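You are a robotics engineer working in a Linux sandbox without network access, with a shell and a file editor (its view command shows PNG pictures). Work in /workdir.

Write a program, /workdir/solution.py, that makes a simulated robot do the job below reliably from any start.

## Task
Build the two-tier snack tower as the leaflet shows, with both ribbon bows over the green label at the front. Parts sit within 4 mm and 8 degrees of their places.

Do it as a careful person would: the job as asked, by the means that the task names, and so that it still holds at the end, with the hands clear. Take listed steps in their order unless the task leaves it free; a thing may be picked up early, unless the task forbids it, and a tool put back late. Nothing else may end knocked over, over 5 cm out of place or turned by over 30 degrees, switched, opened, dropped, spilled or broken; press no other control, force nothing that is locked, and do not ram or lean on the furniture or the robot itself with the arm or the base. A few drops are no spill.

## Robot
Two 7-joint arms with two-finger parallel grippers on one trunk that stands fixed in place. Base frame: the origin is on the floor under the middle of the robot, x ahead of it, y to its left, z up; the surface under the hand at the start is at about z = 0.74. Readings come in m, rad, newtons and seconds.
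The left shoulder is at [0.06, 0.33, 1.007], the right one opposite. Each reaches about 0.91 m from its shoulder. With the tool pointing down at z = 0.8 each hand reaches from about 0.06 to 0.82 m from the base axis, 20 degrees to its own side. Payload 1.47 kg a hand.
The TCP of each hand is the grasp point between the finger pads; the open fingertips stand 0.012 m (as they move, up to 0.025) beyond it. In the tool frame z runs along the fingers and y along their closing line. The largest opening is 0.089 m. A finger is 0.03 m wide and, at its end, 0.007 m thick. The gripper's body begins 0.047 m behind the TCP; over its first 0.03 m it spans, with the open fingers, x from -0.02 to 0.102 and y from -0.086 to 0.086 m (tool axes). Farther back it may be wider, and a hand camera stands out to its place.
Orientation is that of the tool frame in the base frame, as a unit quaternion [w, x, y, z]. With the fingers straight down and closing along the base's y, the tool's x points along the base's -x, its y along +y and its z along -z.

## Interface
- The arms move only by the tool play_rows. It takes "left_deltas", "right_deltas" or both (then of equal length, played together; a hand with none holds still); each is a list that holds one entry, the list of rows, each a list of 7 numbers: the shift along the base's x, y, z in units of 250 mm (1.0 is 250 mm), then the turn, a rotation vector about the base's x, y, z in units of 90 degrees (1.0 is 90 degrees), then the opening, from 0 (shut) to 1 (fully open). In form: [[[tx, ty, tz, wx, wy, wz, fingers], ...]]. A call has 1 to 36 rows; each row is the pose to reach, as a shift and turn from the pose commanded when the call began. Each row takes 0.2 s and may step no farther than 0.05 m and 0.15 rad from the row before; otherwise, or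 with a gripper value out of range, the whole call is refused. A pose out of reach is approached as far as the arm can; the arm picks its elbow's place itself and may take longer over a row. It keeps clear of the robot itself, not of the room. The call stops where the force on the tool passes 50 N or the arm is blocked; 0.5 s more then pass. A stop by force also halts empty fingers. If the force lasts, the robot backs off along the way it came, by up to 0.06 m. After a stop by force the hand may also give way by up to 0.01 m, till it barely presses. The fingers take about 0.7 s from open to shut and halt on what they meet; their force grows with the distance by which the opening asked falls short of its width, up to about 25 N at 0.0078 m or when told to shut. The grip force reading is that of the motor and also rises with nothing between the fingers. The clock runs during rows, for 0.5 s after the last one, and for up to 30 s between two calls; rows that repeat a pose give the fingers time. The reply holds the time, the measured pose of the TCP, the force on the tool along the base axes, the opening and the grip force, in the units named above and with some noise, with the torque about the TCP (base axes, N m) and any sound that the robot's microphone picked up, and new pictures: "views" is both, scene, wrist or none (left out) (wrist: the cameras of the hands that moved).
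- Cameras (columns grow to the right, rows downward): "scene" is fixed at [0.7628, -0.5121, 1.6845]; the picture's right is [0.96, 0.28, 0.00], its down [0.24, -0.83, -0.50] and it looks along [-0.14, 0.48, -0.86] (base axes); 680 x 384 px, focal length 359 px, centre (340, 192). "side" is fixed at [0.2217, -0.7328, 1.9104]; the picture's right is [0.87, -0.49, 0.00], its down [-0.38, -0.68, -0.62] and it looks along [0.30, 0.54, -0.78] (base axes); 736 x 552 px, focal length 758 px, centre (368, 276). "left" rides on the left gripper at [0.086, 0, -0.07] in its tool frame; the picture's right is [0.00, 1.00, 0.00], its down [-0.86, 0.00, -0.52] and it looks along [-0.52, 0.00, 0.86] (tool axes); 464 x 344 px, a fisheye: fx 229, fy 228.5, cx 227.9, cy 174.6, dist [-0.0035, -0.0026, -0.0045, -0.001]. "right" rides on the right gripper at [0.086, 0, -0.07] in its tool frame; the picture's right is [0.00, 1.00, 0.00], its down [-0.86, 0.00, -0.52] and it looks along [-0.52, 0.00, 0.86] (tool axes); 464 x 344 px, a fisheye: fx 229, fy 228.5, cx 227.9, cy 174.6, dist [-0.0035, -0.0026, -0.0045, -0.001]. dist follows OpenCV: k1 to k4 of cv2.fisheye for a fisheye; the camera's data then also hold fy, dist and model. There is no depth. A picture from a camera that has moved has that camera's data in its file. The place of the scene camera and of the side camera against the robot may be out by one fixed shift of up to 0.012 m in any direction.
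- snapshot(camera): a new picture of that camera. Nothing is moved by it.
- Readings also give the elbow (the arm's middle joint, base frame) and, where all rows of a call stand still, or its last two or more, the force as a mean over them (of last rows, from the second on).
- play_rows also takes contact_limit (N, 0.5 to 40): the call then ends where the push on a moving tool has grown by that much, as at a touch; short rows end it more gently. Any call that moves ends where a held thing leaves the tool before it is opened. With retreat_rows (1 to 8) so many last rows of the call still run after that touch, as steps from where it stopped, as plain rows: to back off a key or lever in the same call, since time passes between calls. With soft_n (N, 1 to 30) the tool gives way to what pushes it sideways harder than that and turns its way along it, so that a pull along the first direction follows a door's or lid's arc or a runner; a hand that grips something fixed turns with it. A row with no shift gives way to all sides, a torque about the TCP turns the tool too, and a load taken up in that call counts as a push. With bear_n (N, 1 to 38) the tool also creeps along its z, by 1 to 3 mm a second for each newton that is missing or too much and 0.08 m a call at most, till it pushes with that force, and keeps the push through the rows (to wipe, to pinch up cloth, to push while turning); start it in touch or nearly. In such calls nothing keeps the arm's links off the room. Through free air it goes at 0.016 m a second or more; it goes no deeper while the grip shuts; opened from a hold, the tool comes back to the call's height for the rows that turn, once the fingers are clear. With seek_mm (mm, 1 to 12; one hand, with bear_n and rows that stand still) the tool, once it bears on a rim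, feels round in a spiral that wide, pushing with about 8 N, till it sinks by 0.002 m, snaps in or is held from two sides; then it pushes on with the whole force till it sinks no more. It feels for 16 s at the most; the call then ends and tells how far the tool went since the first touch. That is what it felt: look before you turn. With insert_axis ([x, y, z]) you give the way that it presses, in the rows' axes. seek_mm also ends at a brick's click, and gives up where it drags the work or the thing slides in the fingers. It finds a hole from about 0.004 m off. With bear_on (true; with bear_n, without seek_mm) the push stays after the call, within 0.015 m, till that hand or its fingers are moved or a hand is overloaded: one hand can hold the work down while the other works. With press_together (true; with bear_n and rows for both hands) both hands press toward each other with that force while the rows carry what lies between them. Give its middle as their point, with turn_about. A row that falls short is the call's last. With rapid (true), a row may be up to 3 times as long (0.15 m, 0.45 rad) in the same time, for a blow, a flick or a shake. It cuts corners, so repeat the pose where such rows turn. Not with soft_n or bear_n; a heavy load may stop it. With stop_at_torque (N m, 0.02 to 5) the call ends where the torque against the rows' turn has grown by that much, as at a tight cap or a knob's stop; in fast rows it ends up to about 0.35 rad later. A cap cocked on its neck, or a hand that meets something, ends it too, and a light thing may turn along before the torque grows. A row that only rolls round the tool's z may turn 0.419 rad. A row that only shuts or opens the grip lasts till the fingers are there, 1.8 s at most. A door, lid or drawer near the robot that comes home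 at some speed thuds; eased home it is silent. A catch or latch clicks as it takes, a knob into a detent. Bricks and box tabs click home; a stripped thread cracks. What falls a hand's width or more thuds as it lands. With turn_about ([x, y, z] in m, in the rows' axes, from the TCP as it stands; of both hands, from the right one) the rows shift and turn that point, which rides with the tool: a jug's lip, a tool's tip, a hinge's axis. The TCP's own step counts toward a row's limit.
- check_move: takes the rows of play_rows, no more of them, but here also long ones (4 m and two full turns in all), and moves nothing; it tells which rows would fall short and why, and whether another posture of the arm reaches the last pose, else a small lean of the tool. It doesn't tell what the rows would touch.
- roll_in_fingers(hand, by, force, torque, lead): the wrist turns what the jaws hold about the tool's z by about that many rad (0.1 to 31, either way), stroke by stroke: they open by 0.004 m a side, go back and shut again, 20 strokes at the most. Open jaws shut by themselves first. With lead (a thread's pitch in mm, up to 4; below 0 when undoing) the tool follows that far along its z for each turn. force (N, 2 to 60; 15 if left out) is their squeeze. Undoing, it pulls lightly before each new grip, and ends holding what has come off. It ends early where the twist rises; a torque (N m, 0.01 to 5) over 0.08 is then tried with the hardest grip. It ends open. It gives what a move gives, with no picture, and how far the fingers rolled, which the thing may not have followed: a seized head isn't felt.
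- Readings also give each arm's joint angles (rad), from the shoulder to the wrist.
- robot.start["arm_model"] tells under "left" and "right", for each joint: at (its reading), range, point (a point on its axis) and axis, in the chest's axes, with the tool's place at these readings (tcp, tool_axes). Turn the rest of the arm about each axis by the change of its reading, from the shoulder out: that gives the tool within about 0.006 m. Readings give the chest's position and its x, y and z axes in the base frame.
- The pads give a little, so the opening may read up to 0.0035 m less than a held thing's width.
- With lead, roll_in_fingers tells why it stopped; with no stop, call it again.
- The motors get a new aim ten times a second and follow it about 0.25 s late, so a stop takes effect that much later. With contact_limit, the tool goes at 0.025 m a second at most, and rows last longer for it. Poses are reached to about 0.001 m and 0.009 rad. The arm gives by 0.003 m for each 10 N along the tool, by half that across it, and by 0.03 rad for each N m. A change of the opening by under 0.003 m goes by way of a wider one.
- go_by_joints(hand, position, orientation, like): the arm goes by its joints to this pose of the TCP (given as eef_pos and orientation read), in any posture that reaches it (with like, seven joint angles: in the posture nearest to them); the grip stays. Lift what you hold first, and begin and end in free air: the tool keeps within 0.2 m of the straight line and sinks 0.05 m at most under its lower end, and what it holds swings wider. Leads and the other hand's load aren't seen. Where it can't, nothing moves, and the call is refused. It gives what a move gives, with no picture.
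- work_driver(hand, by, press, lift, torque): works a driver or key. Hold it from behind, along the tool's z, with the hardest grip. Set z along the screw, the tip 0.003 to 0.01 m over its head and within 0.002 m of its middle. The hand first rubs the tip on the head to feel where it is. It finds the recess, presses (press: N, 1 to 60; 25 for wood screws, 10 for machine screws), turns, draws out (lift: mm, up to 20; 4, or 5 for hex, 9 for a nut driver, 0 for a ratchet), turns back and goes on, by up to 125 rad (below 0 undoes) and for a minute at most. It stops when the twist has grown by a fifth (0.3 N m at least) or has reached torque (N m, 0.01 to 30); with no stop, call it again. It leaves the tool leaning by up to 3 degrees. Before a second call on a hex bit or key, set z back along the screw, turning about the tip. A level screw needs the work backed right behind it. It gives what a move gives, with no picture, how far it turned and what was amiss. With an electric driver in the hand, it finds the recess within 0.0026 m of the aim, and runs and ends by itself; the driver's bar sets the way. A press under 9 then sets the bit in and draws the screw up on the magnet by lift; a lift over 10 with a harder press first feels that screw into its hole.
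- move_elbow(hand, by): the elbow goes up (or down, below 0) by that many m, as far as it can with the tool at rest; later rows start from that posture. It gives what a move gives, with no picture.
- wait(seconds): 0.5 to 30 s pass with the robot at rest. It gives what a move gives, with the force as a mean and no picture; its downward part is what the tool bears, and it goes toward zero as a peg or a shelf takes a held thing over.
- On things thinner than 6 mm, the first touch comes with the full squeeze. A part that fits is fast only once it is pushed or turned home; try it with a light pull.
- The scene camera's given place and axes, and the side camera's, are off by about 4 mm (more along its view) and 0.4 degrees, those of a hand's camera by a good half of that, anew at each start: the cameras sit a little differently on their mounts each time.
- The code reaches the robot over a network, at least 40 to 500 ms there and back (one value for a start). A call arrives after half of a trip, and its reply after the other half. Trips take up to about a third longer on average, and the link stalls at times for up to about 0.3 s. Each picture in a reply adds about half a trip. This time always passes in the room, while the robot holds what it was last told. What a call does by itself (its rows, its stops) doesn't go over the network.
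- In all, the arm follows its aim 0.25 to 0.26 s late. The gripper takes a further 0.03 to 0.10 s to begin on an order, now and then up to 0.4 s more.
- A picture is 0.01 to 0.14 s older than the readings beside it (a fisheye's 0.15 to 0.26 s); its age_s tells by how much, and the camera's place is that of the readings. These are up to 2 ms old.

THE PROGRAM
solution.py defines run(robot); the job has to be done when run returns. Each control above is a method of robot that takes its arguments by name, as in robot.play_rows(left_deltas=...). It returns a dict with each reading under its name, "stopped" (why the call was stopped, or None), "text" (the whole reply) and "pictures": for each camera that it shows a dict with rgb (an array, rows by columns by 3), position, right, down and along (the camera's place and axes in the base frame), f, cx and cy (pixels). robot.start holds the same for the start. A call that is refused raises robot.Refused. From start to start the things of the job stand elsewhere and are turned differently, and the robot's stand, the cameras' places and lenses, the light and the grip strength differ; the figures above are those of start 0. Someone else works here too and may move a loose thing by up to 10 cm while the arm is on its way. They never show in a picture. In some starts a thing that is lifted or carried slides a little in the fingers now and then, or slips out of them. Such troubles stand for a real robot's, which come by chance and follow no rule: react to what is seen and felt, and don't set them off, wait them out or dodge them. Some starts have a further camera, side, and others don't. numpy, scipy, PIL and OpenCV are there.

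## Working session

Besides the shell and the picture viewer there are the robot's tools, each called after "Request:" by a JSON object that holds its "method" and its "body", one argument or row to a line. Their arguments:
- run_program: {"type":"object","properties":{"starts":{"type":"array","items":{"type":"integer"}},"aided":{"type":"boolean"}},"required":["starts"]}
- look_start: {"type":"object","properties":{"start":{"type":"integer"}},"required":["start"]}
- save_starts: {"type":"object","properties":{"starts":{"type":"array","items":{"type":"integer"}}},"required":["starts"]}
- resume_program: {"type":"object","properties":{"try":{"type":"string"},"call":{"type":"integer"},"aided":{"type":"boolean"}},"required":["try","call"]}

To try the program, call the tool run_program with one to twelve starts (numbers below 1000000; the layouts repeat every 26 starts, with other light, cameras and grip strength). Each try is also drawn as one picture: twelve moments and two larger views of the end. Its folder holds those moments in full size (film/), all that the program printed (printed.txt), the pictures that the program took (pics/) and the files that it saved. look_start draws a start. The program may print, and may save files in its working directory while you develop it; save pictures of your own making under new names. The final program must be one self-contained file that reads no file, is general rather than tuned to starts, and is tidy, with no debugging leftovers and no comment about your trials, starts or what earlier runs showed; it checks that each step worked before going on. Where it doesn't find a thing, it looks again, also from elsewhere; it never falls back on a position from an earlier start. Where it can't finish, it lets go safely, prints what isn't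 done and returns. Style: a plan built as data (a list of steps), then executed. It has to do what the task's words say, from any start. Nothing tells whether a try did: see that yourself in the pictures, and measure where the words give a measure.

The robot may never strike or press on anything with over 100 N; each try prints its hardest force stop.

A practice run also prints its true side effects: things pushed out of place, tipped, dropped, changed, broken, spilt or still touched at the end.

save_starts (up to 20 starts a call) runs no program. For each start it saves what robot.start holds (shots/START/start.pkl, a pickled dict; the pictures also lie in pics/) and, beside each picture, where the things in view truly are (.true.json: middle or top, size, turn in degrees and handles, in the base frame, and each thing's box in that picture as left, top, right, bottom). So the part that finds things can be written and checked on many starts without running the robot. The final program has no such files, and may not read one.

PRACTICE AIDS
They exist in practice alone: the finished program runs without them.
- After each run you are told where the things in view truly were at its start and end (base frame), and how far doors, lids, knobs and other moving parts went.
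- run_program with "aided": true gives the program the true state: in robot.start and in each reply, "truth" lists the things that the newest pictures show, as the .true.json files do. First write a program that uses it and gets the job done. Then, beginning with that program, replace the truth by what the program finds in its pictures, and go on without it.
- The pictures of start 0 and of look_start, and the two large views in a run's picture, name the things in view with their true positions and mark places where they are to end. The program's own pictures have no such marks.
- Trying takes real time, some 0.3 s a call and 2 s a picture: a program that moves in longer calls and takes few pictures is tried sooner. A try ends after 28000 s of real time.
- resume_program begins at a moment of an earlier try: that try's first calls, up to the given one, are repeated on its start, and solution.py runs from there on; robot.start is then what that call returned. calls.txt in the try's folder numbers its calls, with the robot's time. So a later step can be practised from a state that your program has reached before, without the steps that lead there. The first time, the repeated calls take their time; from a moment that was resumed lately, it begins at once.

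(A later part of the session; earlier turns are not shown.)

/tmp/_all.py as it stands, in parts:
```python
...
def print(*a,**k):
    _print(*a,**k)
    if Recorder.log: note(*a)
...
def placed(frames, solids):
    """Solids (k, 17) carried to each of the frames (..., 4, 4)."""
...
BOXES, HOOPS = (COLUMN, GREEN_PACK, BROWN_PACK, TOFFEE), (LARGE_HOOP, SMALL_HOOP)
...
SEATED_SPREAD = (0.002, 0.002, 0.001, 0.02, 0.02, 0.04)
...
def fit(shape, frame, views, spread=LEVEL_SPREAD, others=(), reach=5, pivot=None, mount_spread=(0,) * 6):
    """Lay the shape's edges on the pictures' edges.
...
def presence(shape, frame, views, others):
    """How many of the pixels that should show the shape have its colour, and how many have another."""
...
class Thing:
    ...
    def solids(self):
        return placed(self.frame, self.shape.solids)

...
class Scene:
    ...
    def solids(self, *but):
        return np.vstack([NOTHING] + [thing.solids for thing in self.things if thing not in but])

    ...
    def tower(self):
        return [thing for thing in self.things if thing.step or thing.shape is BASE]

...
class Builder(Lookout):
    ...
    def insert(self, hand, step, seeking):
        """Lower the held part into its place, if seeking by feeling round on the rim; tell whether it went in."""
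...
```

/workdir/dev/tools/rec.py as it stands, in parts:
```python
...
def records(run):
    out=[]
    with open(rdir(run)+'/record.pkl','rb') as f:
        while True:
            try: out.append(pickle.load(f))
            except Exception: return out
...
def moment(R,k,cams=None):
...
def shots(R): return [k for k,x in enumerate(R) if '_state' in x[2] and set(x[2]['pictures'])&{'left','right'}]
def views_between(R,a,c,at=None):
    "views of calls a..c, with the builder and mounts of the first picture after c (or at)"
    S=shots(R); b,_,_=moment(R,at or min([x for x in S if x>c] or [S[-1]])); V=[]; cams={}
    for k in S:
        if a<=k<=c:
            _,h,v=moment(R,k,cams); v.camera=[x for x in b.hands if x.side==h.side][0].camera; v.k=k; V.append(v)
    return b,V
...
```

```bash
cd /workdir; ls runs/016_start30/film runs/018_start30 runs/018_start30/film | head -50; sed -n 330,420p runs/016_start30/notes.txt | cut -c1-170 | grep -v "^.*follow" | head -50; cat dev/tools/rec.py
```

```text
runs/016_start30/film:
00_0s.png
01_39s.png
02_81s.png
03_173s.png
04_241s.png
05_335s.png
06_464s.png
07_639s.png
08_831s.png
09_1026s.png
10_1201s.png
11_1364s.png

runs/018_start30:
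calls.txt
film
film.png
notes.txt
pics
printed.txt
record.pkl
solution.py

runs/018_start30/film:
00_0s.png
01_39s.png
02_81s.png
03_154s.png
04_215s.png
05_301s.png
06_465s.png
07_639s.png
08_833s.png
09_979s.png
10_1148s.png
11_1319s.png
[587] short right [0.0006 0.0005 0.0202] stopped in row 4 (right hand): the force on the tool changed by as much as was asked; the  [ 0.5 -0.7  1. ]
[587] PUSHED [ 0.75  0.57 16.16] [ 0.5 -0.7  1. ]
[591] measure crescent topper [ 0.18  0.27 -0.16] 1.4 0.447 38
[594] short right [ 0.0017 -0.0001  0.0197] stopped in row 10 (right hand): the force on the tool changed by as much as was asked; the [-0.7 -0.4  0.7]
[594] INSERT put the crescent in the post [ 1.32 -0.83 16.44] 0.34 [-0.7 -0.4  0.7]
[595] short right [0.0017 0.0001 0.0203] stopped in row 3 (right hand): the force on the tool changed by as much as was asked; the  [0.4 0.4 0.2]
[595] PUSHED [ 1.62 -0.43 16.34] [0.4 0.4 0.2]
[597] set down [ 0.3627 -0.0293  0.77  ] [-0. -0.  1.] 2.81
[600] measure crescent topper [-0.58  0.23 -0.07] 0.44 0.55 40
[602] short right [0.0004 0.0013 0.0037] stopped in row 14 (right hand): the force on the tool changed by as much as was asked; the [-0.3  0.1  0. ]
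[602] down at [  0.6    0.99 -12.16]
[606] gone crescent topper [ 0.3626 -0.0293  0.7889] 182 939 0.213 61
[606] Trouble, put the crescent in the post: the crescent topper is not where it was.
[614] gone crescent topper [ 0.3626 -0.0293  0.7889] 26 1627 0.205 297
[614] search crescent topper [ 0.3485 -0.0662  0.7477] 889 0.79 0.67
[614] STEP put the crescent in the post 1.2e+03
[614] Trouble, put the crescent in the post: no grip on the crescent topper was found.
[622] search crescent topper [ 0.3484 -0.0662  0.7468] 883 0.79 0.68
[622] STEP put the crescent in the post 1.22e+03
[622] Trouble, put the crescent in the post: no grip on the crescent topper was found.
[630] search crescent topper [ 0.3482 -0.0662  0.7467] 876 0.79 0.67
[630] STEP put the crescent in the post 1.24e+03
[630] Trouble, put the crescent in the post: no grip on the crescent topper was found.
[638] search crescent topper [ 0.3484 -0.0664  0.7472] 884 0.8 0.66
[638] STEP put the crescent in the post 1.26e+03
[638] Trouble, put the crescent in the post: no grip on the crescent topper was found.
[646] search crescent topper [ 0.3484 -0.0664  0.7472] 897 0.8 0.68
[646] STEP put the crescent in the post 1.28e+03
[646] Trouble, put the crescent in the post: no grip on the crescent topper was found.
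[654] search crescent topper [ 0.3484 -0.0667  0.748 ] 880 0.78 0.64
[654] STEP put the crescent in the post 1.3e+03
[654] Trouble, put the crescent in the post: no grip on the crescent topper was found.
[662] search crescent topper [ 0.3483 -0.0661  0.7469] 892 0.8 0.66
[662] STEP put the crescent in the post 1.32e+03
[662] Trouble, put the crescent in the post: no grip on the crescent topper was found.
[670] search crescent topper [ 0.3482 -0.0663  0.7474] 875 0.79 0.66
[670] STEP put the crescent in the post 1.34e+03
[670] Trouble, put the crescent in the post: no grip on the crescent topper was found.
[678] search crescent topper [ 0.3484 -0.0662  0.7469] 891 0.79 0.66
[679] Not done: put the crescent in the post.
[679] Not done: check the whole tower.
[679] cpu 68.8 clock 1.36e+03
import sys; sys.path.insert(0,'/workdir/dev')
from env import *
import env
def rdir(run): return glob.glob(f'/workdir/runs/{run}*')[0] if not os.path.isdir(f'/workdir/runs/{run}') else f'/workdir/runs/{run}'
def records(run):
    out=[]
    with open(rdir(run)+'/record.pkl','rb') as f:
        while True:
            try: out.append(pickle.load(f))
            except Exception: return out
def decode(r):
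    r=dict(r)
    if r.get('pictures'): r['pictures']={k:{**p,'rgb':cv2.imdecode(p['rgb'],1)} for k,p in r['pictures'].items()}
    return r
class Stop(BaseException): pass
class Replay:
    class Refused(Exception): pass
    def __init__(s,R,until=10**9): s.R=R; s.k=0; s.until=until; s.start=decode(R[0][2])
    def __getattr__(s,name):
        def call(**a):
            s.k+=1
            if s.k>=len(s.R) or s.k>s.until or s.R[s.k][0]!=name: raise Stop(f'{s.k} {name}')
            r=s.R[s.k][2]
            if 'refused' in r: raise s.Refused(r['refused'])
            return decode(r)
        return call
def moment(R,k,cams=None):
    "builder with the state at call k, its hand and view"
    r=decode(R[k][2]); st=r['_state']; Recorder.count=k
    class Rb: start={**decode(R[0][2]),**r}
    b=Builder(Rb); b.scene.mat=st['mat']; b.scene.things=[Thing(SHAPES[n],f,PLAN[i+1] if i else None) for n,f,i in st['things']]
    for h in b.hands:
        m,held=st['hands'][h.side]; h.camera.mount=m; h.held=held and Thing(SHAPES[held[0]],held[1]); h.opening=h.width
    side=[x for x in r['pictures'] if x in('left','right')][0]; h=[x for x in b.hands if x.side==side][0]
    if cams is not None: h.camera.mat,h.camera.wood=cams.get(side,(h.camera.mat,h.camera.wood))
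    v=View(r['pictures'][side],h.camera,[*placed(h.tool,HOUSING[:2]+fingers(h.width)),*b.other(h).solids()[0]])
    if cams is not None: cams[side]=(h.camera.mat,h.camera.wood)
    return b,h,v
def shots(R): return [k for k,x in enumerate(R) if '_state' in x[2] and set(x[2]['pictures'])&{'left','right'}]
def views_between(R,a,c,at=None):
    "views of calls a..c, with the builder and mounts of the first picture after c (or at)"
    S=shots(R); b,_,_=moment(R,at or min([x for x in S if x>c] or [S[-1]])); V=[]; cams={}
    for k in S:
        if a<=k<=c:
            _,h,v=moment(R,k,cams); v.camera=[x for x in b.hands if x.side==h.side][0].camera; v.k=k; V.append(v)
    return b,V
def overlay(b,h,v,k=2):
    items=[(t.shape,t.frame) for t in b.scene.things]+([(h.held.shape,h.tool@h.held.frame)] if h.held else [])
    im=cv2.resize(v.image,None,fx=k,fy=k,interpolation=cv2.INTER_CUBIC)
    for i,(sh,f) in enumerate(items):
        oth=np.vstack([np.zeros((0,17))]+[placed(g,s2.solids) for j,(s2,g) in enumerate(items) if j!=i])
        e=visible_edges(sh,f,v,oth)
        if len(e):
            for q in (v.project(apply(f,e[:,:3]))+.5)*k-.5: cv2.circle(im,tuple((q*4).round().astype(int).tolist()),4,(255,0,255),-1,cv2.LINE_AA,2)
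    return im
def show(run,ks,k=1.5,labels=True,cols=2):
    R=records(run); S=shots(R); ims=[]
    for c in ks:
        c=max(x for x in S if x<=c); b,h,v=moment(R,c); im=overlay(b,h,v,k); cv2.putText(im,str(c),(5,20),0,.7,(255,255,255),2); ims.append(im)
        if labels: ims.append(cv2.resize(PAL[v.labels],None,fx=k,fy=k,interpolation=cv2.INTER_NEAREST))
    sheet(ims,cols)
if __name__=='__main__':
    if sys.argv[1]=='redo':
        R=records(sys.argv[2]); os.chdir(rdir(sys.argv[2]))
        try: run(Replay(R))
        except Stop as e: print('stop',e)
    else: show(sys.argv[1],[int(a) for a in sys.argv[2:] if a!='-n'],labels='-n' not in sys.argv)
```

View /workdir/runs/016_start30/film.png

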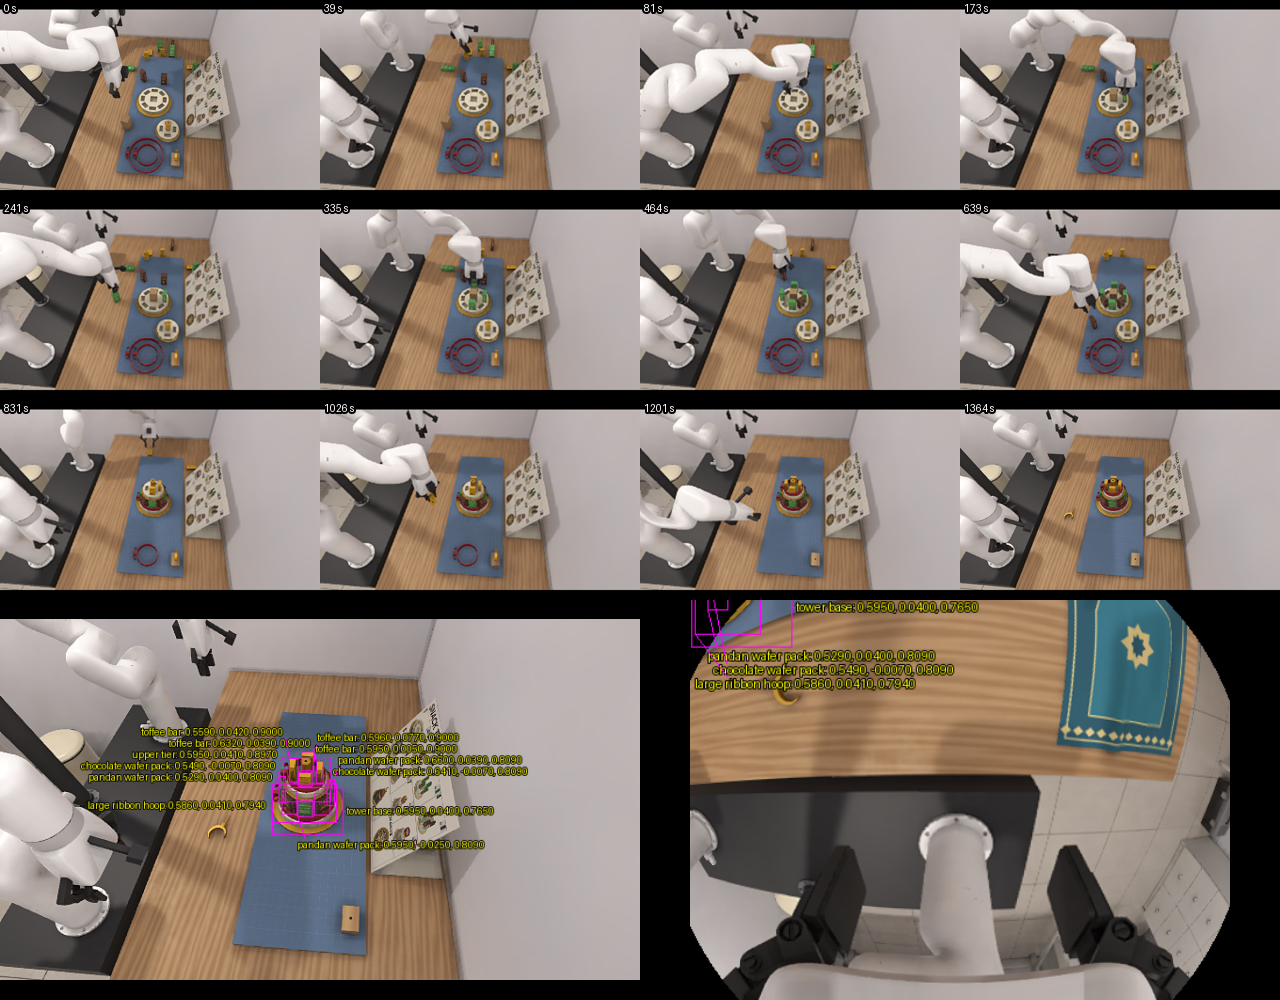

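View /workdir/runs/018_start30/film.png

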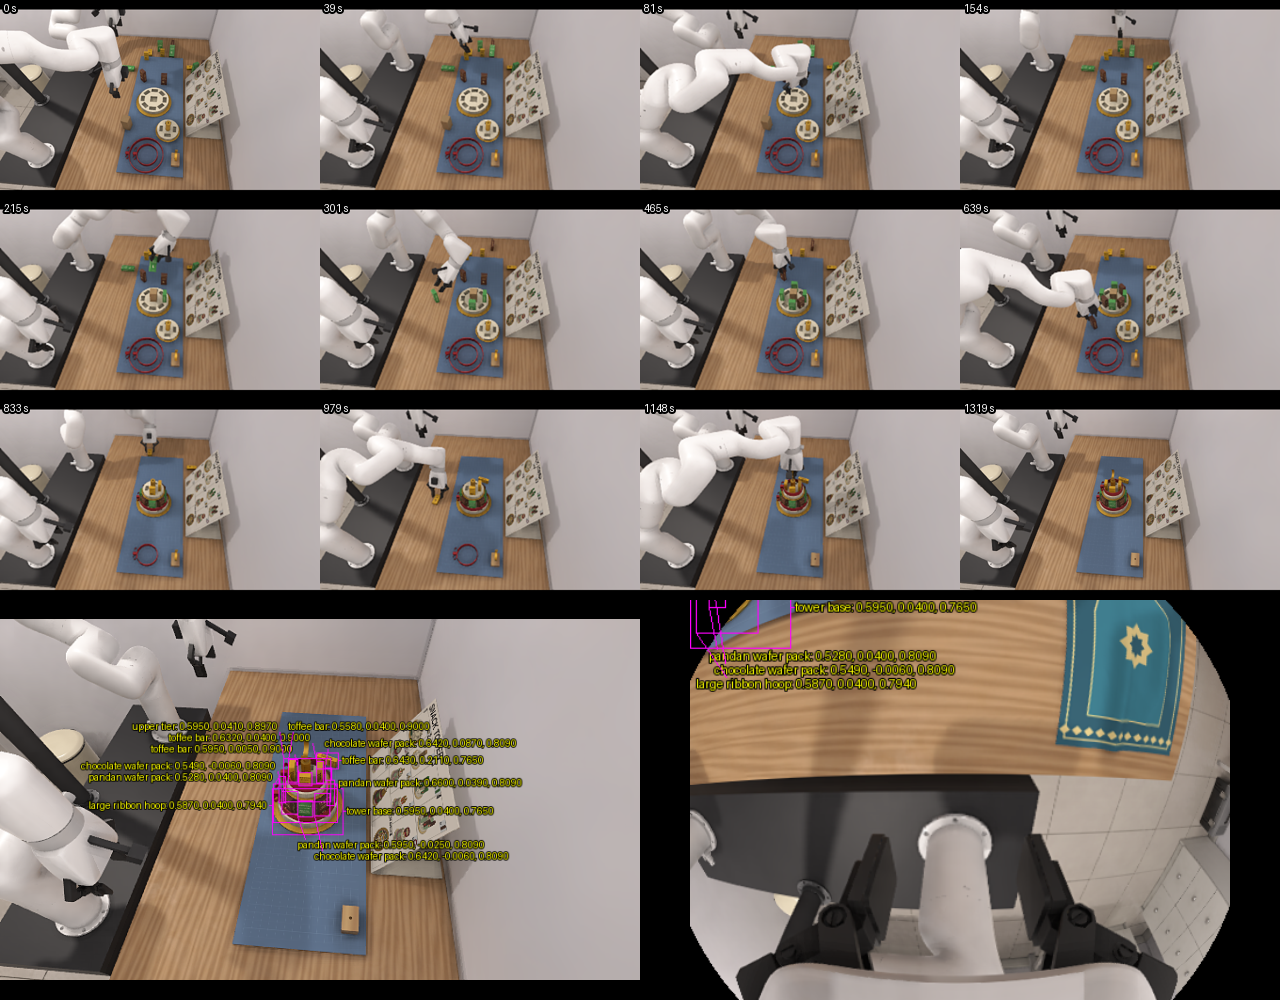

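```bash
cd /workdir; cut -c1-170 runs/018_start30/notes.txt | head -70; cat runs/018_start30/printed.txt; cat dev/p6_scene.py
```

```text
[0] STEP find the parts 1.2e+03
[9] gone crescent topper [ 0.3626 -0.0293  0.7861] 112 1629 0.286 384
[9] follow upper tier [0. 0. 0.] 0 0 0
[9] search crescent topper [ 0.3218 -0.0195  0.7467] 871 0.71 0.67
[9] STEP turn the base's label to the front 1.22e+03
[9] STEP put the crescent in the post 1.22e+03
[9] fetch right crescent topper [ 0.3218 -0.0195  0.7467] slant 45.5 0.051 0.007 1.31
[13] track crescent topper [ 0.68 -0.26 -0.03] 0.295 0.571 98
[17] gripped 0.0009 [-0.29 -0.67  0.1 ] 0.172 [ 0.5 -0.3 -0.4]
[19] set down [0.3473 0.0185 0.7468] [ 0.77 -0.64  0.  ] 45
[23] measure crescent topper [0.0732 0.1945 0.7783] 0.79 0.784 102
[25] short right [-0.0002  0.0001  0.016 ] stopped in row 8 (right hand): the force on the tool changed by as much as was asked; the  [-0.5 -0.8 -0.4]
[25] down at [ 0.8  -0.53 -0.18]
[29] track crescent topper [ 0.43 -1.31  0.  ] 0.756 0.58 100
[29] STEP put the crescent in the post 1.27e+03
[29] fetch right crescent topper [0.3615 0.0054 0.7468] slant 57 0.051 0.007 1.11
[32] track crescent topper [ 0.03  0.21 -0.08] 0.0667 0.57 114
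[36] gripped 0.0007 [-0.71  0.64  0.08] 0.102 [-0.7 -0.6 -0.7]
[42] follow upper tier [ 0.2  -0.32  0.33] 0.352 0.822 73
[42] measure crescent topper [ 0.7629 -0.2038 -0.7902] 0.415 0.844 90
[45] short right [0.0002 0.0004 0.0032] stopped in row 15 (right hand): the force on the tool changed by as much as was asked; the [ 0.1 -0.1  0.6]
[45] INSERT put the crescent in the post [0.4975 0.5618 0.5352] 0.285 [ 0.1 -0.1  0.6]
[49] follow upper tier [-0.0264  0.0257  0.0264] 0.101 0.649 57
[49] track crescent topper [-1.39  1.07  0.92] 1.7 0.79 100
[49] STEP check the whole tower 1.3e+03
[57] follow upper tier [ 0.    0.43 -0.11] 0.32 0.883 197
[57] final card column [ 0.95 -1.63 -0.61] 0.993 0 0
[57] final green pack [ 0.18 -0.83  0.13] 0.428 0.917 36
[57] final green pack [2.68 0.76 0.14] 1.06 0.762 63
[57] final green pack [ 0.118  -0.0034  0.5018] 1.11 0.642 53
[57] final green pack [ 0.21 -0.55  0.3 ] 1.39 0.849 73
[57] final brown pack [1.59 0.45 0.02] 1.12 0.732 41
[57] final brown pack [ 0.84 -1.28  0.53] 0.427 0.683 63
[57] final brown pack [ 0.98 -1.68 -0.1 ] 0.338 0.643 56
[57] final brown pack [0.2467 0.0591 0.5515] 0.794 0.708 48
[57] final large hoop [ 1.2  -0.51  0.14] 0.441 0.59 244
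[57] final upper tier [-0.17  0.39  0.3 ] 1.06 0.881 193
[57] final toffee bar [ 0.13 -0.09  0.06] 1.04 0.893 75
[57] final toffee bar [-0.01  0.54  0.11] 0.89 0.876 121
[57] final toffee bar [0.32 0.16 0.25] 0.555 0.408 103
[57] final toffee bar [-0.32  0.26  0.42] 0.69 0.857 147
[57] final small hoop [-0.13 -1.    1.79] 0.287 0.645 346
[57] final crescent topper [-0.3136  0.4445  0.8763] 3.38 0.798 297
[58] The tower is built.
[58] cpu 5.68 clock 1.32e+03
The tower is built.
# ---------------------------------------------------------------- what stands where

STOCK = {BASE: 1, TIER: 1, LARGE_HOOP: 1, SMALL_HOOP: 1, GREEN_PACK: 4, BROWN_PACK: 4, TOFFEE: 4, TOPPER: 1, COLUMN: 1}
TABLE_SPAN = np.array([(-0.41, 0.365), (-0.76, 0.67)])
NOTHING = np.zeros((0, 17))


class Trouble(Exception):
    """A step went wrong in a way that a fresh look may put right."""


class Blocked(Trouble):
    """An arm did not get to where it was sent."""


@dataclass(eq=False)
class Thing:
    """A thing on the table. Once it is in its place, `step` is the step that put it there."""
    shape: Shape
    frame: np.ndarray
    step: object = None

    @property
    def solids(self):
        return placed(self.frame, self.shape.solids)

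    @property
    def middle(self):
        return apply(self.frame, self.shape.middle)


def spun(frame, angles):
    return np.array([frame @ turn(Z, angle) for angle in angles])


def fits(shape, frame, place, slack=1.0):
    """Whether a part sits in its place as closely as the task asks, with a little to spare."""
    distance, angle = apart(frame @ pose(shape.middle), place @ pose(shape.middle))
    return distance < 0.0037 * slack and angle < 7 * slack


def lettering(shape, frame, views):
    """Above zero where the lettered half of a pack's faces is the upper one in its frame."""
    thick, wide, tall = shape.size
    across, along = np.meshgrid(np.array([-0.36, -0.3, -0.24, 0.24, 0.3, 0.36]) * wide, np.linspace(0.04, 0.96, 46) * tall)
    vote = 0.0
    for view in views:
        sight = apply(inv(frame), view.eye[:3, 3]) - shape.middle
        face = np.dstack([np.full(across.shape, np.sign(sight[0]) * thick / 2), across, along])
        columns, rows = np.moveaxis(view.project(apply(frame, face)), -1, 0)
        shown = np.isin(sample(view.labels, columns, rows, UNSEEN, cv2.INTER_NEAREST), shape.colours)
        if shown.mean() > 0.9 and abs(unit(sight)[0]) > 0.3:
            red = np.log(sample(view.image, columns, rows)[..., 0] + 10.0).mean(1)
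            ink = np.abs(red - ndimage.gaussian_filter1d(red, 3, mode="nearest"))
            vote += (ink[25:-2].sum() - ink[2:-25].sum()) * abs(sight[0]) / np.linalg.norm(sight) ** 3
    return vote


class Scene:
    """The mat and the things on the table, as the pictures have shown them."""

    def __init__(self, plan):
        self.plan, self.mat = plan, None
        self.things, self.carried = [], []
        self.rng = np.random.default_rng(0)

    def all(self, *shapes):
        return [thing for thing in self.things if thing.shape in shapes]

    def one(self, shape):
        if not self.all(shape):
            raise Trouble(f"the {shape.name} is not in sight")
        return self.all(shape)[0]

    def loose(self, *shapes):
        return [thing for thing in self.all(*shapes) if thing.step is None]

    def missing(self):
        return [shape for shape, count in STOCK.items() if len(self.all(shape)) + self.carried.count(shape) < count]

    def solids(self, *but):
        return np.vstack([NOTHING] + [thing.solids for thing in self.things if thing not in but])

    def room(self):
        """Table, mat and the two walls."""
        (near, far), (right, left) = TABLE_SPAN
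        return placed(self.mat, [block((near, far), (right, left), (-0.1, 0)),
                                 block(*np.outer(MAT_SIZE / 2, (-1, 1)), (-0.05, MAT_TOP - TABLE)),
                                 block((far, far + 0.2), (-1, 1), (0, 1.5)), block((-1, 1), (left, left + 0.2), (0, 1.5))])

    def inside_mat(self, points):
        """How far points lie inside the mat's edge."""
        return (MAT_SIZE / 2 - np.abs(apply(inv(self.mat), points)[..., :2])).min(-1)

    def ground(self, points):
        return np.where(self.inside_mat(points) > 0, MAT_TOP, TABLE)

    def on_table(self, points):
        local = apply(inv(self.mat), points)[..., :2]
        return ((local > TABLE_SPAN[:, 0]) & (local < TABLE_SPAN[:, 1])).all(-1)

    def tower(self):
        return [thing for thing in self.things if thing.step or thing.shape is BASE]

    def seated(self, shape):
        return next((thing for thing in self.all(shape) if thing.step), None)

    def move_tower(self, part, frame):
        """Move the whole tower so that one of its parts has this frame."""
        change = frame @ inv(part.frame)
        for thing in self.tower():
            thing.frame = change @ thing.frame

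    def open_steps(self):
        return [step for step in self.plan if step.host and not any(thing.step is step for thing in self.things)]

    def place(self, step):
        """The pose that a step's part is to have; None while what bears it is not in its own place."""
        hosts = [thing for thing in self.all(step.host) if thing.step or thing.shape is BASE]
        return hosts[0].frame @ step.offset if hosts else None

    def recognise(self):
        """Mark the loose things that sit in a step's place."""
        for step in self.plan:
            if step in self.open_steps() and (place := self.place(step)) is not None:
                for thing, symmetry in itertools.product(self.loose(step.shape), step.shape.symmetries):
                    if fits(step.shape, thing.frame @ symmetry, place):
                        thing.frame, thing.step = thing.frame @ symmetry, step
                        break

    def find_mat(self, views):
        maps = [evidence(view.labels, MAT.colours) for view in views]
        frames = np.array([shift(x, y, TABLE) for x in np.arange(0.35, 0.9, 0.02) for y in np.arange(-0.4, 0.4, 0.02)])
        frame = frames[coverage(MAT.patches, frames, views, maps)[0].argmax()]
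        self.mat = climb(MAT, frame, views, maps, (0.02, 0.02, 0, 0, 0, 0), self.rng)[0]

    def find_leaflet(self, views):
        starts = [self.mat @ shift(x, y) for x in (0.18, 0.21) for y in np.arange(-0.12, 0.13, 0.03)]
        best = max((fit(LEAFLET, start, views, (0.01, 0.01, 0, 0, 0, 0.03), reach=12) for start in starts),
                   key=lambda result: result.support)
        note("leaflet", (inv(self.mat) @ best.frame)[:3, 3], heading(best.frame), best.support)  #dbg
        self.things = [Thing(LEAFLET, best.frame)] + [thing for thing in self.things if thing.shape is not LEAFLET]

    def maps(self, shape, views, but=()):
        """The evidence for a shape in each view, without that which other things account for."""
        rivals = self.solids(*but, *[thing for thing in self.things if not set(thing.shape.colours) & set(shape.colours)])
        out = [evidence(view.labels, shape.colours) for view in views]
        return [np.where(view.outline(rivals, 2), np.minimum(weights, 0) * 0.3, weights) for view, weights in zip(views, out)]

    def at_rest(self, shape, frame):
        """The level pose on the table that the frame is close to, if there is one."""
        middle = apply(frame, shape.middle)
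        for rest in shape.rests:
            up = rest[2, :3] * (np.sign(frame[2, :3] @ rest[2, :3]) if shape in BOXES else 1)
            slant = np.cross(frame[:3, :3] @ up, Z)
            height = self.ground(middle) + apply(rest, shape.middle)[2]
            if frame[2, :3] @ up > math.cos(math.radians(9)) and abs(middle[2] - height) < 0.0065:
                spin = unit(slant) * math.asin(np.linalg.norm(slant))
                return nudged(frame, shape.middle, np.r_[0, 0, height - middle[2], spin])[0]
        return None

    def refine(self, shape, frame, views, others):
        """Fit the edges: level on the table where that suits them, else freely."""
        free = fit(shape, frame, views, FREE_SPREAD, others)
        rest = self.at_rest(shape, frame)
        rest = self.at_rest(shape, free.frame) if rest is None else rest
        if rest is None or shape is TOPPER:
            return free
        rested = fit(shape, rest, views, LEVEL_SPREAD, others)
        return rested if rested.support > 0.75 * free.support - 0.05 else free

    def starts(self, shape, views, maps):
        """Rough poses at which the shape covers pixels of its colour, on the table or on the tower."""
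        found, others = [], np.vstack([self.solids(*self.all(STAND)), self.room()[2:]])
        towers = self.all(BASE) if self.tower()[1:] else []
        for rest, height in itertools.product(shape.rests, (0, BASE_TOP, 0.106) if towers else (0,)):
            frames = guesses(shape, shift(z=height) @ rest, views, maps, self.ground, 4000, self.rng)
            middles = frames[:, :3, :3] @ shape.middle + frames[:, :3, 3]
            frames = frames[np.linalg.norm((middles - towers[0].middle)[:, :2], axis=1) < 0.12 if height else self.on_table(middles)]
            frames = frames[np.argsort(-coverage(shape.patches, frames, views, maps)[0])[:60]]
            frames = frames[clearance(placed(frames, shape.solids), others) > -0.014]
            for _ in range(2):
                if len(frames):
                    found.append(climb(shape, frames[0], views, maps, (0.008, 0.008, 0, 0, 0, 0.5), self.rng))
                    frames = frames[np.abs(frames - frames[0]).max((1, 2)) > 0.3]
        found.sort(key=lambda pair: -pair[1])
        frames = [frame for frame, score in found if score > max(0.3 * found[0][1], 30)][:4]
        if not frames:
            return []
        if shape in HOOPS:
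            frames = spun(frames[0], range(0, 360, 3))
            return [frames[coverage(shape.patches, frames, views, maps)[0].argmax()]]
        if shape in (BASE, TIER):
            results = [fit(shape, frame, views, 2 * np.array(LEVEL_SPREAD), others, 10) for frame in spun(frames[0], range(0, 90, 15))]
            return [max(results, key=lambda result: result.support).frame]
        tilted = frames[:2] + [frames[0] @ turn(Z, 180)] * (shape is TOPPER)
        spread = (0.006, 0.006, 0.008, 0.25, 0.25, 0.2)
        return frames + [climb(shape, frame, views, maps, spread, self.rng, 10)[0] for frame in tilted]

    def search(self, shape, views):
        """The pose of the surest further thing of this shape, or None."""
        maps, best, merit = self.maps(shape, views), None, 0
        steps = [step for step in self.open_steps() if step.shape is shape]
        places = [self.place(step) for step in steps + [step.makeshift for step in steps] if step]
        results = [fit(shape, place, views, SEATED_SPREAD, self.solids()) for place in places if place is not None]
        for result in results + [self.refine(shape, start, views, self.solids()) for start in self.starts(shape, views, maps)]:
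            (score,), (area,) = coverage(shape.patches, result.frame, views, maps)
            if score > max(150, 0.5 * area) and result.support > max(0.3, 1.1 - score / area):
                worth = score / area + result.support + 0.15 * math.log(score)
                if worth > merit:
                    best, merit = result.frame, worth
                    info = round(score), round(score / area, 2), round(result.support, 2)  #dbg
        if best is not None: note("search", shape.name, apply(best, shape.middle), *info)  #dbg
        return best

    def complete(self, views):
        """Add the missing things that the views show."""
        for shape in self.missing():
            while shape in self.missing() and (frame := self.search(shape, views)) is not None:
                self.things.append(Thing(shape, frame))
                self.orient(self.things[-1], views)
                self.recognise()

    def orient(self, thing, views):
        """Settle a new thing's front or top, and the stand that an upright topper must be in."""
        if thing.shape is BASE:
            sides = spun(thing.frame, range(0, 360, 90))
            maps = [(view.labels == GREEN) - 1.0 * np.isin(view.labels, (PAPER, WHITE)) for view in views]
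            thing.frame = sides[coverage(LABEL.patches, sides, views, maps)[0].argmax()]
        elif thing.shape is TOPPER and thing.frame[2, 2] > 0.9 and thing.frame[2, 3] < MAT_TOP + 0.05:
            foot = pose(np.r_[thing.frame[:2, 3], self.ground(thing.frame[:3, 3])]) @ turn(Z, heading(thing.frame))
            self.things = [other for other in self.things if other.shape is not STAND] + [Thing(STAND, foot)]
        elif thing.shape in BOXES[1:] and lettering(thing.shape, thing.frame, views) < (-1.5 if thing.frame[2, 2] > 0.9 else 0):
            note("flip", thing.shape.name, thing.middle, lettering(thing.shape, thing.frame, views))  #dbg
            thing.frame = thing.frame @ shift(z=thing.shape.size[2]) @ turn(X, 180)

    def review(self, views, others):
        """The loose things of which the views show neither the colour nor the edges where they were."""
        gone = []
        for thing in self.loose(*STOCK):
            hiding = np.vstack([self.solids(thing), others])
            right, wrong = presence(thing.shape, thing.frame, views, hiding)
            if wrong > max(120, 0.4 * right) and not (thing.shape is BASE and self.seated(LARGE_HOOP)):
                result = fit(thing.shape, thing.frame, views, SEATED_SPREAD, hiding)
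                if result.support < 0.52:
                    note("gone", thing.shape.name, thing.middle, round(right), round(wrong), result.support, result.count)  #dbg
                    gone.append(thing)
        return gone

    def follow(self, views, others):
        """Fit the tower anew by its top tier; tell whether the views bear it out or show too little to say."""
        top = self.seated(TIER) or self.one(BASE)
        hiding = np.vstack([self.solids(top), others])
        result = fit(top.shape, top.frame, views, np.array(SEATED_SPREAD if top.step else LEVEL_SPREAD) / 2, hiding)
        if result.support < 0.75:
            rival = fit(top.shape, top.frame, views, 2 * np.array(LEVEL_SPREAD), hiding, reach=14)
            result = rival if rival.support > result.support + 0.2 else result
        note("follow", top.shape.name, (result.frame - top.frame)[:3, 3] * 1e3, apart(result.frame, top.frame)[1], result.support, result.count)  #dbg
        if result.support > 0.7 and result.count > 20:
            self.move_tower(top, result.frame)
        return result.support > 0.45 or result.count <= 20

    def find_tower(self, views):
        """Look for a base that has been moved. Its load goes with it."""
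        base, tower, things = self.one(BASE), self.tower(), self.things
        self.things = [thing for thing in things if thing not in tower]
        frame, self.things = self.search(BASE, views), things
        if frame is not None:
            alike = spun(frame, range(0, 360, 45 if tower[1:] else 90))
            self.move_tower(base, min(alike, key=lambda turned: apart(turned, base.frame)[1]))

    def update(self, views):
        """Forget the things that have left their places, follow the tower and look for all that is missing."""
        gone = self.review(views, NOTHING)
        self.things = [thing for thing in self.things if thing not in gone or thing.shape is BASE]
        if self.all(BASE) and (self.one(BASE) in gone or not self.follow(views, NOTHING)):
            self.find_tower(views)
        self.complete(views)
        self.recognise()
```

```bash
cd /workdir/dev; cat p5_fit.py | sed -n 1,208p
```

```text
# ---------------------------------------------------------------- fitting shapes to pictures

LEVEL_SPREAD = (0.005, 0.005, 0, 0, 0, 0.1)
FREE_SPREAD = (0.005, 0.005, 0.005, 0.1, 0.1, 0.1)
SEATED_SPREAD = (0.002, 0.002, 0.001, 0.02, 0.02, 0.04)
HELD_SPREAD = (0.002, 0.0007, 0.0015, 0.006, 0.03, 0.006)
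LINEAR = np.linspace(0, 1, 256) ** 2.5


def nudged(frame, middle, changes, axes=np.eye(3)):
    """The frame, shifted and turned about its middle by changes (n, 6) given along some axes."""
    changes, centre = np.atleast_2d(changes), apply(frame, middle)
    spins = Rotation.from_rotvec(changes[:, 3:] @ axes.T).as_matrix()
    out = np.tile(np.eye(4), (len(changes), 1, 1))
    out[:, :3, :3] = spins @ frame[:3, :3]
    out[:, :3, 3] = centre + changes[:, :3] @ axes.T + spins @ (frame[:3, 3] - centre)
    return out


def coverage(patches, frames, views, maps):
    """For each pose: the evidence summed over the patches' pixels, and the number of those that count."""
    frames = np.reshape(frames, (-1, 4, 4))
    score, area = np.zeros((2, len(frames)))
    points, normals = patches[:, :3].T.astype(np.float32), patches[:, 3:].T.astype(np.float32)
    offsets = (points * normals).sum(0)
    for view, weights in zip(views, maps):
        local = (inv(view.eye) @ frames).astype(np.float32)
        middles = local[:, :3, :3] @ points.mean(1) + local[:, :3, 3]
        reach = np.ptp(points, axis=1).max() / 2
        chosen = np.nonzero(middles[:, 2] + reach > 0.6 * np.linalg.norm(middles, axis=1))[0]
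        for part in np.array_split(chosen, len(chosen) // 400 + 1):
            if len(part):
                axes, places = local[part, :3, :3], local[part, :3, 3]
                x, y, z = np.moveaxis(axes @ points + places[..., None], 1, 0)
                facing = -(places[:, None] @ axes)[:, 0] @ normals - offsets
                square = x * x + y * y + z * z
                size = np.maximum(facing, 0) / (square * np.sqrt(square)) * view.focal[0] ** 2
                found = sample(weights, *view.pixels(x, y, z))
                score[part] += (size * found).sum(1)
                area[part] += (size * np.minimum(2 * np.abs(found), 1)).sum(1)
    return score, area


def guesses(shape, rest, views, maps, ground, count, rng):
    """Poses at rest that put a point of the shape on a pixel of its colour."""
    spots = [np.nonzero(weights > 0.6) for weights in maps]
    total = sum(len(rows) for rows, _ in spots)
    out = [np.zeros((0, 4, 4))]
    for view, (rows, columns) in zip(views, spots):
        picks = rng.integers(len(rows) or 1, size=count * len(rows) // max(total, 1))
        rays = view.rays(columns[picks], rows[picks])
        frames = np.tile(np.eye(4), (len(picks), 1, 1))
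        frames[:, :3, :3] = about(2, rng.uniform(-np.pi, np.pi, len(picks)))
        frames = frames @ rest
        patches = shape.patches[rng.integers(len(shape.patches), size=len(picks))]
        points = (frames[:, :3, :3] @ patches[:, :3, None])[..., 0] + frames[:, :3, 3]
        normals = (frames[:, :3, :3] @ patches[:, 3:, None])[..., 0]
        lengths = (MAT_TOP + points[:, 2] - view.eye[2, 3]) / np.minimum(rays[:, 2], -1e-3)
        frames[:, :2, 3] += (view.eye[:3, 3] + lengths[:, None] * rays - points)[:, :2]
        frames[:, 2, 3] += ground(frames[:, :3, :3] @ shape.middle + frames[:, :3, 3])
        out.append(frames[((normals * rays).sum(1) < 0) & (rays[:, 2] < -0.4)])
    return np.concatenate(out)


def climb(shape, frame, views, maps, spread, rng, rounds=7, axes=np.eye(3)):
    """The pose near the given one that covers its colour best, and its score."""
    for scale in np.geomspace(1, 0.12, rounds):
        changes = rng.normal(size=(90, 6)) * spread * scale * (rng.random((90, 6)) < 0.7)
        changes[0] = 0
        scores = coverage(shape.patches, nudged(frame, shape.middle, changes, axes), views, maps)[0]
        order = np.argsort(-scores)
        frames = nudged(frame, shape.middle, [changes[order[0]], changes[order[:8]].mean(0)], axes)
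        scores = coverage(shape.patches, frames, views, maps)[0]
        frame = frames[scores.argmax()]
    return frame, scores.max()


def visible_edges(shape, frame, view, others):
    """The rows of the shape's edges that this view can show; the last column now tells creases from the outline."""
    eye = view.eye[:3, 3]
    edges = moved(frame, shape.edges)
    sight = unit(eye - edges[:, :3])
    a, b = (sight * edges[:, 6:9]).sum(1), (sight * edges[:, 9:12]).sum(1)
    crease = (edges[:, 12] > 0) & (np.minimum(a, b) > 0.08)
    border = (np.maximum(a, b) > 0.05 * edges[:, 12]) & (np.minimum(a, b) <= 0)
    chosen = np.nonzero((crease | border) & (sight @ view.eye[:3, 2] < -0.3))[0]
    pixels = view.project(edges[chosen, :3])
    seen = sample(view.colours, *pixels.T, UNSEEN, cv2.INTER_NEAREST)[0] != UNSEEN if len(chosen) else []
    chosen = chosen[seen]
    own = shape.solids if shape in (BASE, TIER) else []
    points = edges[chosen, :3]
    blocked = hidden(points, eye, [*others, *view.robot], 0.0015) | hidden(points, eye, own and placed(frame, own), -0.001)
    return np.c_[shape.edges[:, :12], crease][chosen[~blocked]]


def edge_normals(view, edges, frame):
    """The pixels of edge points, and the directions across the edges there."""
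    pixels, ahead = (view.project(apply(frame, edges[:, :3] + way * edges[:, 3:6])) for way in (0, 0.001))
    return pixels, unit(ahead - pixels)[:, ::-1] * [1, -1]


def find_edges(view, pixels, normals, reach, colours, outline):
    """How far along each normal the picture has its edge, in pixels, and how strong that is."""
    steps = np.arange(-reach - 1.5, reach + 1.6, 0.5)
    lines = pixels[:, None] + steps[:, None] * normals[:, None]
    sideways = normals[:, None, ::-1] * [1, -1]
    light = sum(LINEAR[sample(view.image, *np.moveaxis(lines + k * sideways, -1, 0))] for k in (-1.2, 0, 1.2)) / 3
    light = ndimage.gaussian_filter1d(light, 1.0, axis=1, mode="nearest")
    scale = 102 / (light.mean(1, keepdims=True) + 0.002) ** 0.6
    slopes = np.linalg.norm((light[:, 3:-1] - light[:, 1:-3]) * scale, axis=-1)
    middle, before, after = slopes[:, 1:-1], slopes[:, :-2], slopes[:, 2:]
    peaks = (middle >= before) & (middle >= after)
    offsets = steps[3:-3] + peaks * 0.25 * (after - before) / np.maximum(2 * middle - before - after, 1e-6)
    own = np.isin(sample(view.colours, *np.moveaxis(lines, -1, 0), UNSEEN, cv2.INTER_NEAREST), colours)
    change = ndimage.gaussian_filter1d(np.abs(np.diff(own.astype(float), axis=1)), 2.5, axis=1)[:, 3:-2]
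    strengths = middle * peaks
    appeal = np.sqrt(strengths) * np.exp(-0.8 * (offsets / reach) ** 2) * (1 + 12 * change * outline[:, None])
    best = np.arange(len(pixels)), appeal.argmax(1)
    return offsets[best] * (appeal[best] > 0), strengths[best]


@dataclass
class Fit:
    frame: np.ndarray
    support: float
    count: int


def fit(shape, frame, views, spread=LEVEL_SPREAD, others=(), reach=5, pivot=None, mount_spread=(0,) * 6):
    """Lay the shape's edges on the pictures' edges.

    The spread tells how far the pose may be out, about the shape's middle or along the axes of a
    pivot frame. With a mount spread, the camera's place on its mount is set right too.
    """
    middle, axes = (shape.middle, np.eye(3)) if pivot is None else (apply(inv(frame), pivot[:3, 3]), pivot[:3, :3])
    spread = np.array([*spread, *mount_spread], float)
    free, change = np.nonzero(spread)[0], np.zeros(12)
    support = count = 0
    for span in (reach, reach, (reach + 2) / 2, 2.5, 2, 2):
        trials = change + np.vstack([np.zeros(12), 1e-4 * np.eye(12)[free]])
        frames = nudged(frame, middle, trials[:, :6], axes)
        mounts = np.array([twist(trial[6:]) for trial in trials])
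        if span >= 2.5:
            shown = [visible_edges(shape, frames[0], view, others) for view in views]
        slopes, misses, strengths = [], [], []
        for view, edges in zip(views, shown):
            if len(edges):
                local = inv(view.eye @ mounts) @ frames
                points = edges[:, :3] @ local[:, :3, :3].swapaxes(1, 2) + local[:, None, :3, 3]
                pixels = np.stack(view.pixels(*np.moveaxis(points, -1, 0)), -1)
                normals = edge_normals(view, edges, frames[0])[1]
                miss, strength = find_edges(view, pixels[0], normals, round(2 * span) / 2, shape.colours, 1 - edges[:, 12])
                slopes.append(((pixels[1:] - pixels[0]) * normals).sum(-1).T / 1e-4)
                misses.append(miss)
                strengths.append(strength)
        if not misses:
            break
        slopes, misses, strengths = np.vstack(slopes), np.concatenate(misses), np.concatenate(strengths)
        step, trust = np.zeros(len(free)), np.clip(strengths / 12, 0, 1) ** 2
        for width in (span, span / 2, span / 4):
            weights = trust / (1 + ((misses - slopes @ step) / width) ** 2) ** 2
            step = np.linalg.solve((slopes.T * weights) @ slopes + np.diag(spread[free] ** -2),
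                                   slopes.T @ (weights * misses) - change[free] / spread[free] ** 2)
        change[free] += step
        support = np.mean((np.abs(misses - slopes @ step) < 0.8) & (strengths > 4))
        count = len(misses)
    if change[6:].any():
        views[0].camera.mount = views[0].camera.mount @ twist(change[6:])
    return Fit(nudged(frame, middle, change[:6], axes)[0], float(support), count)


def fit_held(shape, frame, tool, view, others, rng):
    """Fit a shape between the pads, where it may have slid or swung round since it had this frame."""
    play = 1 if shape in BOXES else 2
    pads, spread = tool @ shift(z=0.012), np.array(HELD_SPREAD) * (1, play, 1, play, 1, play ** 2)
    down = np.r_[unit(-tool[2, :3] * [1, 0, 1]), 0, 0, 0]

    def merit(result):
        move = inv(pads) @ result.frame @ inv(frame) @ pads
        change = np.r_[move[:3, 3], Rotation.from_matrix(move[:3, :3]).as_rotvec()]
        change -= 0.6 * max(change @ down, 0) * down
        return result.support - 0.055 * np.log1p(((change / spread) ** 2).sum())

    best = Fit(frame, 0, 0)
    for count, scale, slide in ((1, 0, 0), (20, 1, 0.004), (30, 2, 0.012), (20, 1, 0.003)):
        changes = rng.normal(size=(count, 6)) * spread * scale * np.tile((1, 0.5), 3)
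        changes += np.outer(rng.uniform(-slide / 2, slide, count), down)
        starts = nudged(best.frame, apply(inv(best.frame), pads[:3, 3]), changes, tool[:3, :3])
        best = max([best, *(fit(shape, start, [view], spread, others, 4, pads) for start in starts)], key=merit)
    return best


def presence(shape, frame, views, others):
    """How many of the pixels that should show the shape have its colour, and how many have another."""
    patches, right, wrong = moved(frame, shape.patches), 0.0, 0.0
    for view in views:
        sight = view.eye[:3, 3] - patches[:, :3]
        sizes = (sight * patches[:, 3:]).sum(1) / np.linalg.norm(sight, axis=1) ** 3 * view.focal[0] ** 2
        chosen = (sizes > 0) & (unit(sight) @ view.eye[:3, 2] < -0.55)
        chosen[chosen] = ~hidden(patches[chosen, :3], view.eye[:3, 3], others, 0.002)
        if chosen.any():
            labels = sample(view.labels, *view.project(patches[chosen, :3]).T, UNSEEN, cv2.INTER_NEAREST)[0]
            own = np.isin(labels, shape.colours)
            right += sizes[chosen] @ own
            wrong += sizes[chosen] @ (~own & (labels < VAGUE))
    return right, wrong
```

```bash
cd /workdir; grep -c "final" runs/*/notes.txt | grep -v ":0"; grep -h "final" runs/01[4-6]*/notes.txt | awk '{print $3,$4,$(NF-1),$NF}' | sort -k3 -n | awk '$4>20' | head -20
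```

```text
runs/016_start44/notes.txt:17
runs/016_start45/notes.txt:34
runs/016_start55/notes.txt:17
runs/018_start30/notes.txt:17
brown pack 0.224 58
large hoop 0.421 240
brown pack 0.457 46
large hoop 0.457 234
large hoop 0.482 228
large hoop 0.523 256
small hoop 0.535 331
small hoop 0.548 343
brown pack 0.556 45
crescent topper 0.568 266
small hoop 0.577 355
brown pack 0.583 60
brown pack 0.583 60
green pack 0.6 65
brown pack 0.62 50
crescent topper 0.62 287
green pack 0.621 66
green pack 0.622 74
small hoop 0.624 335
crescent topper 0.633 267
```

```bash
cd /workdir/dev; cat > /tmp/seated.py <<'E'
import sys; sys.path.insert(0,'/workdir/dev/tools')
from rec import *
for run in ['016_start44','016_start55','016_start45','018_start30']:
    R=records(run); S=shots(R); ks=S[-3:]
    b,V=views_between(R,ks[0],ks[-1],at=ks[-1])
    print(run,ks)
    out=[]
    for t in b.scene.tower():
        if t.step:
            r,w=presence(t.shape,t.frame,V,b.scene.solids(t)); f=fit(t.shape,t.frame,V,SEATED_SPREAD,b.scene.solids(t))
            out.append(f'{t.shape.name[:7]}:{r:.0f}/{w:.0f} s{f.support:.2f}')
    print('  '.join(out))
E
python3 /tmp/seated.py 2>&1 | tail -12; python3 tools/rec.py 018_start30 52 54 57 -n >/dev/null
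```

```text
016_start44 [468, 470, 472]
card co:0/0 s0.00  green p:98/0 s0.78  green p:570/24 s0.65  green p:305/75 s0.64  green p:512/44 s0.74  brown p:166/70 s0.72  brown p:182/34 s0.67  brown p:499/52 s0.54  brown p:365/26 s0.47  large h:356/667 s0.48  upper t:1438/166 s0.88  toffee :806/36 s0.89  toffee :1375/0 s0.85  toffee :1188/42 s0.80  toffee :1510/22 s0.85  small h:1848/350 s0.63  crescen:1878/35 s0.72
016_start55 [698, 700, 702]
card co:0/0 s0.00  green p:208/9 s0.85  green p:596/11 s0.80  green p:360/67 s0.88  green p:623/62 s0.74  brown p:444/52 s0.85  brown p:272/0 s0.69  brown p:572/50 s0.64  brown p:486/0 s0.28  large h:642/630 s0.53  upper t:1308/190 s0.86  toffee :831/37 s0.92  toffee :1392/3 s0.85  toffee :1268/3 s0.85  toffee :1557/48 s0.84  small h:2037/367 s0.58  crescen:1878/119 s0.68
016_start45 [1085, 1087, 1089]
card co:0/0 s0.00  green p:493/56 s0.84  green p:0/0 s0.00  green p:903/0 s0.74  green p:0/0 s0.88  brown p:944/10 s0.58  brown p:0/0 s0.00  brown p:264/0 s0.84  large h:1692/68 s0.64  upper t:319/17 s0.89  toffee :224/0 s0.91  toffee :0/0 s1.00  toffee :386/0 s0.93  toffee :0/0 s0.00  small h:1361/17 s0.76  crescen:0/0 s0.00
018_start30 [53, 55, 57]
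card co:0/0 s0.00  green p:235/0 s0.89  green p:411/25 s0.81  green p:575/35 s0.65  green p:604/114 s0.85  brown p:188/0 s0.75  brown p:390/0 s0.72  brown p:468/6 s0.67  brown p:452/71 s0.63  large h:664/535 s0.59  upper t:1027/310 s0.88  toffee :798/13 s0.87  toffee :1349/9 s0.90  toffee :124/878 s0.44  toffee :1510/107 s0.86  small h:1854/452 s0.63  crescen:1962/37 s0.79
```

```bash
cd /workdir/dev; cat > /tmp/seated2.py <<'E'
import sys; sys.path.insert(0,'/workdir/dev/tools')
from rec import *
for run in sys.argv[1:]:
    R=records(run); S=shots(R); cams={}; out=[]; n=0
    for k in S:
        b,h,v=moment(R,k,cams)
        for t in b.scene.tower():
            if t.step and t.shape in BOXES:
                hid=np.vstack([b.scene.solids(t),placed(h.tool,h.load)])
                r,w=presence(t.shape,t.frame,[v],hid); n+=1
                if w>max(100,0.8*r):
                    f=fit(t.shape,t.frame,[v],SEATED_SPREAD,hid)
                    out.append(f'{k} {t.shape.name[:6]}:{r:.0f}/{w:.0f} s{f.support:.2f} n{f.count}')
    print(run,n,'; '.join(out),flush=True)
E
(python3 /tmp/seated2.py 016_start44 016_start55 016_start30 018_start30 > /tmp/s1.txt 2>&1 &  python3 /tmp/seated2.py 016_start45 016_start57 016_start34 015_start26 > /tmp/s2.txt 2>&1; wait); cat /tmp/s1.txt /tmp/s2.txt | cut -c1-900
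```

```text
016_start44 734 326 brown :275/296 s0.73 n33; 335 brown :166/265 s0.70 n33; 357 brown :150/200 s0.60 n10; 378 brown :4/281 s0.75 n12; 380 brown :5/253 s1.00 n13; 386 brown :0/196 s1.00 n13; 400 green :75/172 s1.00 n20; 406 green :144/186 s0.90 n21
016_start55 1110 73 card c:174/14487 s0.79 n70; 79 card c:571/9542 s0.81 n70; 114 green :34/103 s1.00 n6; 359 brown :87/106 s0.67 n30; 478 brown :21/201 s0.93 n43; 498 brown :179/152 s0.95 n19; 511 card c:0/109 s0.70 n70; 511 brown :129/111 s0.58 n24; 560 brown :0/248 s0.45 n20
016_start30 1327 334 brown :99/117 s0.88 n17; 362 brown :0/299 s0.67 n21; 489 card c:51/107 s0.00 n0
018_start30 182 42 toffee:0/1420 s0.15 n52; 49 toffee:0/1140 s0.15 n53; 53 toffee:72/345 s0.48 n44; 55 toffee:0/307 s0.41 n32; 57 toffee:52/225 s0.41 n27
016_start45 3145 221 green :71/216 s0.60 n10; 226 green :97/157 s0.64 n11; 431 brown :23/216 s0.67 n21; 656 green :117/116 s0.70 n27; 662 green :91/404 s0.71 n35; 666 green :163/206 s0.91 n23; 688 green :95/162 s0.52 n25; 712 green :117/342 s0.66 n35; 716 green :195/206 s0.74 n23; 737 green :60/195 s0.56 n25; 774 green :116/317 s0.66 n32; 778 green :164/236 s0.73 n22; 799 green :60/195 s0.52 n25; 836 green :140/316 s0.78 n36; 840 green :162/177 s0.87 n23; 861 green :94/161 s0.52 n25; 898 green :140/347 s0.69 n35; 902 green :163/235 s0.61 n23; 923 green :60/168 s0.52 n25; 947 green :116/347 s0.69 n35; 951 green :195/204 s0.65 n23; 972 green :60/146 s0.52 n25; 996 green :91/343 s0.67 n33; 1000 green :162/205 s0.87 n23; 1021 green :60/168 s0.52 n25; 1045 green :140/347 s0.71 n35; 1049 green :196/235 s0.78 n23; 1070 green :60/195 s0.52 n25
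016_start57 157 
016_start34 416 
015_start26 652 258 brown :615/811 s1.00 n10; 260 brown :836/676 s1.00 n15; 269 brown :478/405 s0.92 n13; 279 brown :0/182 s0.71 n17
```

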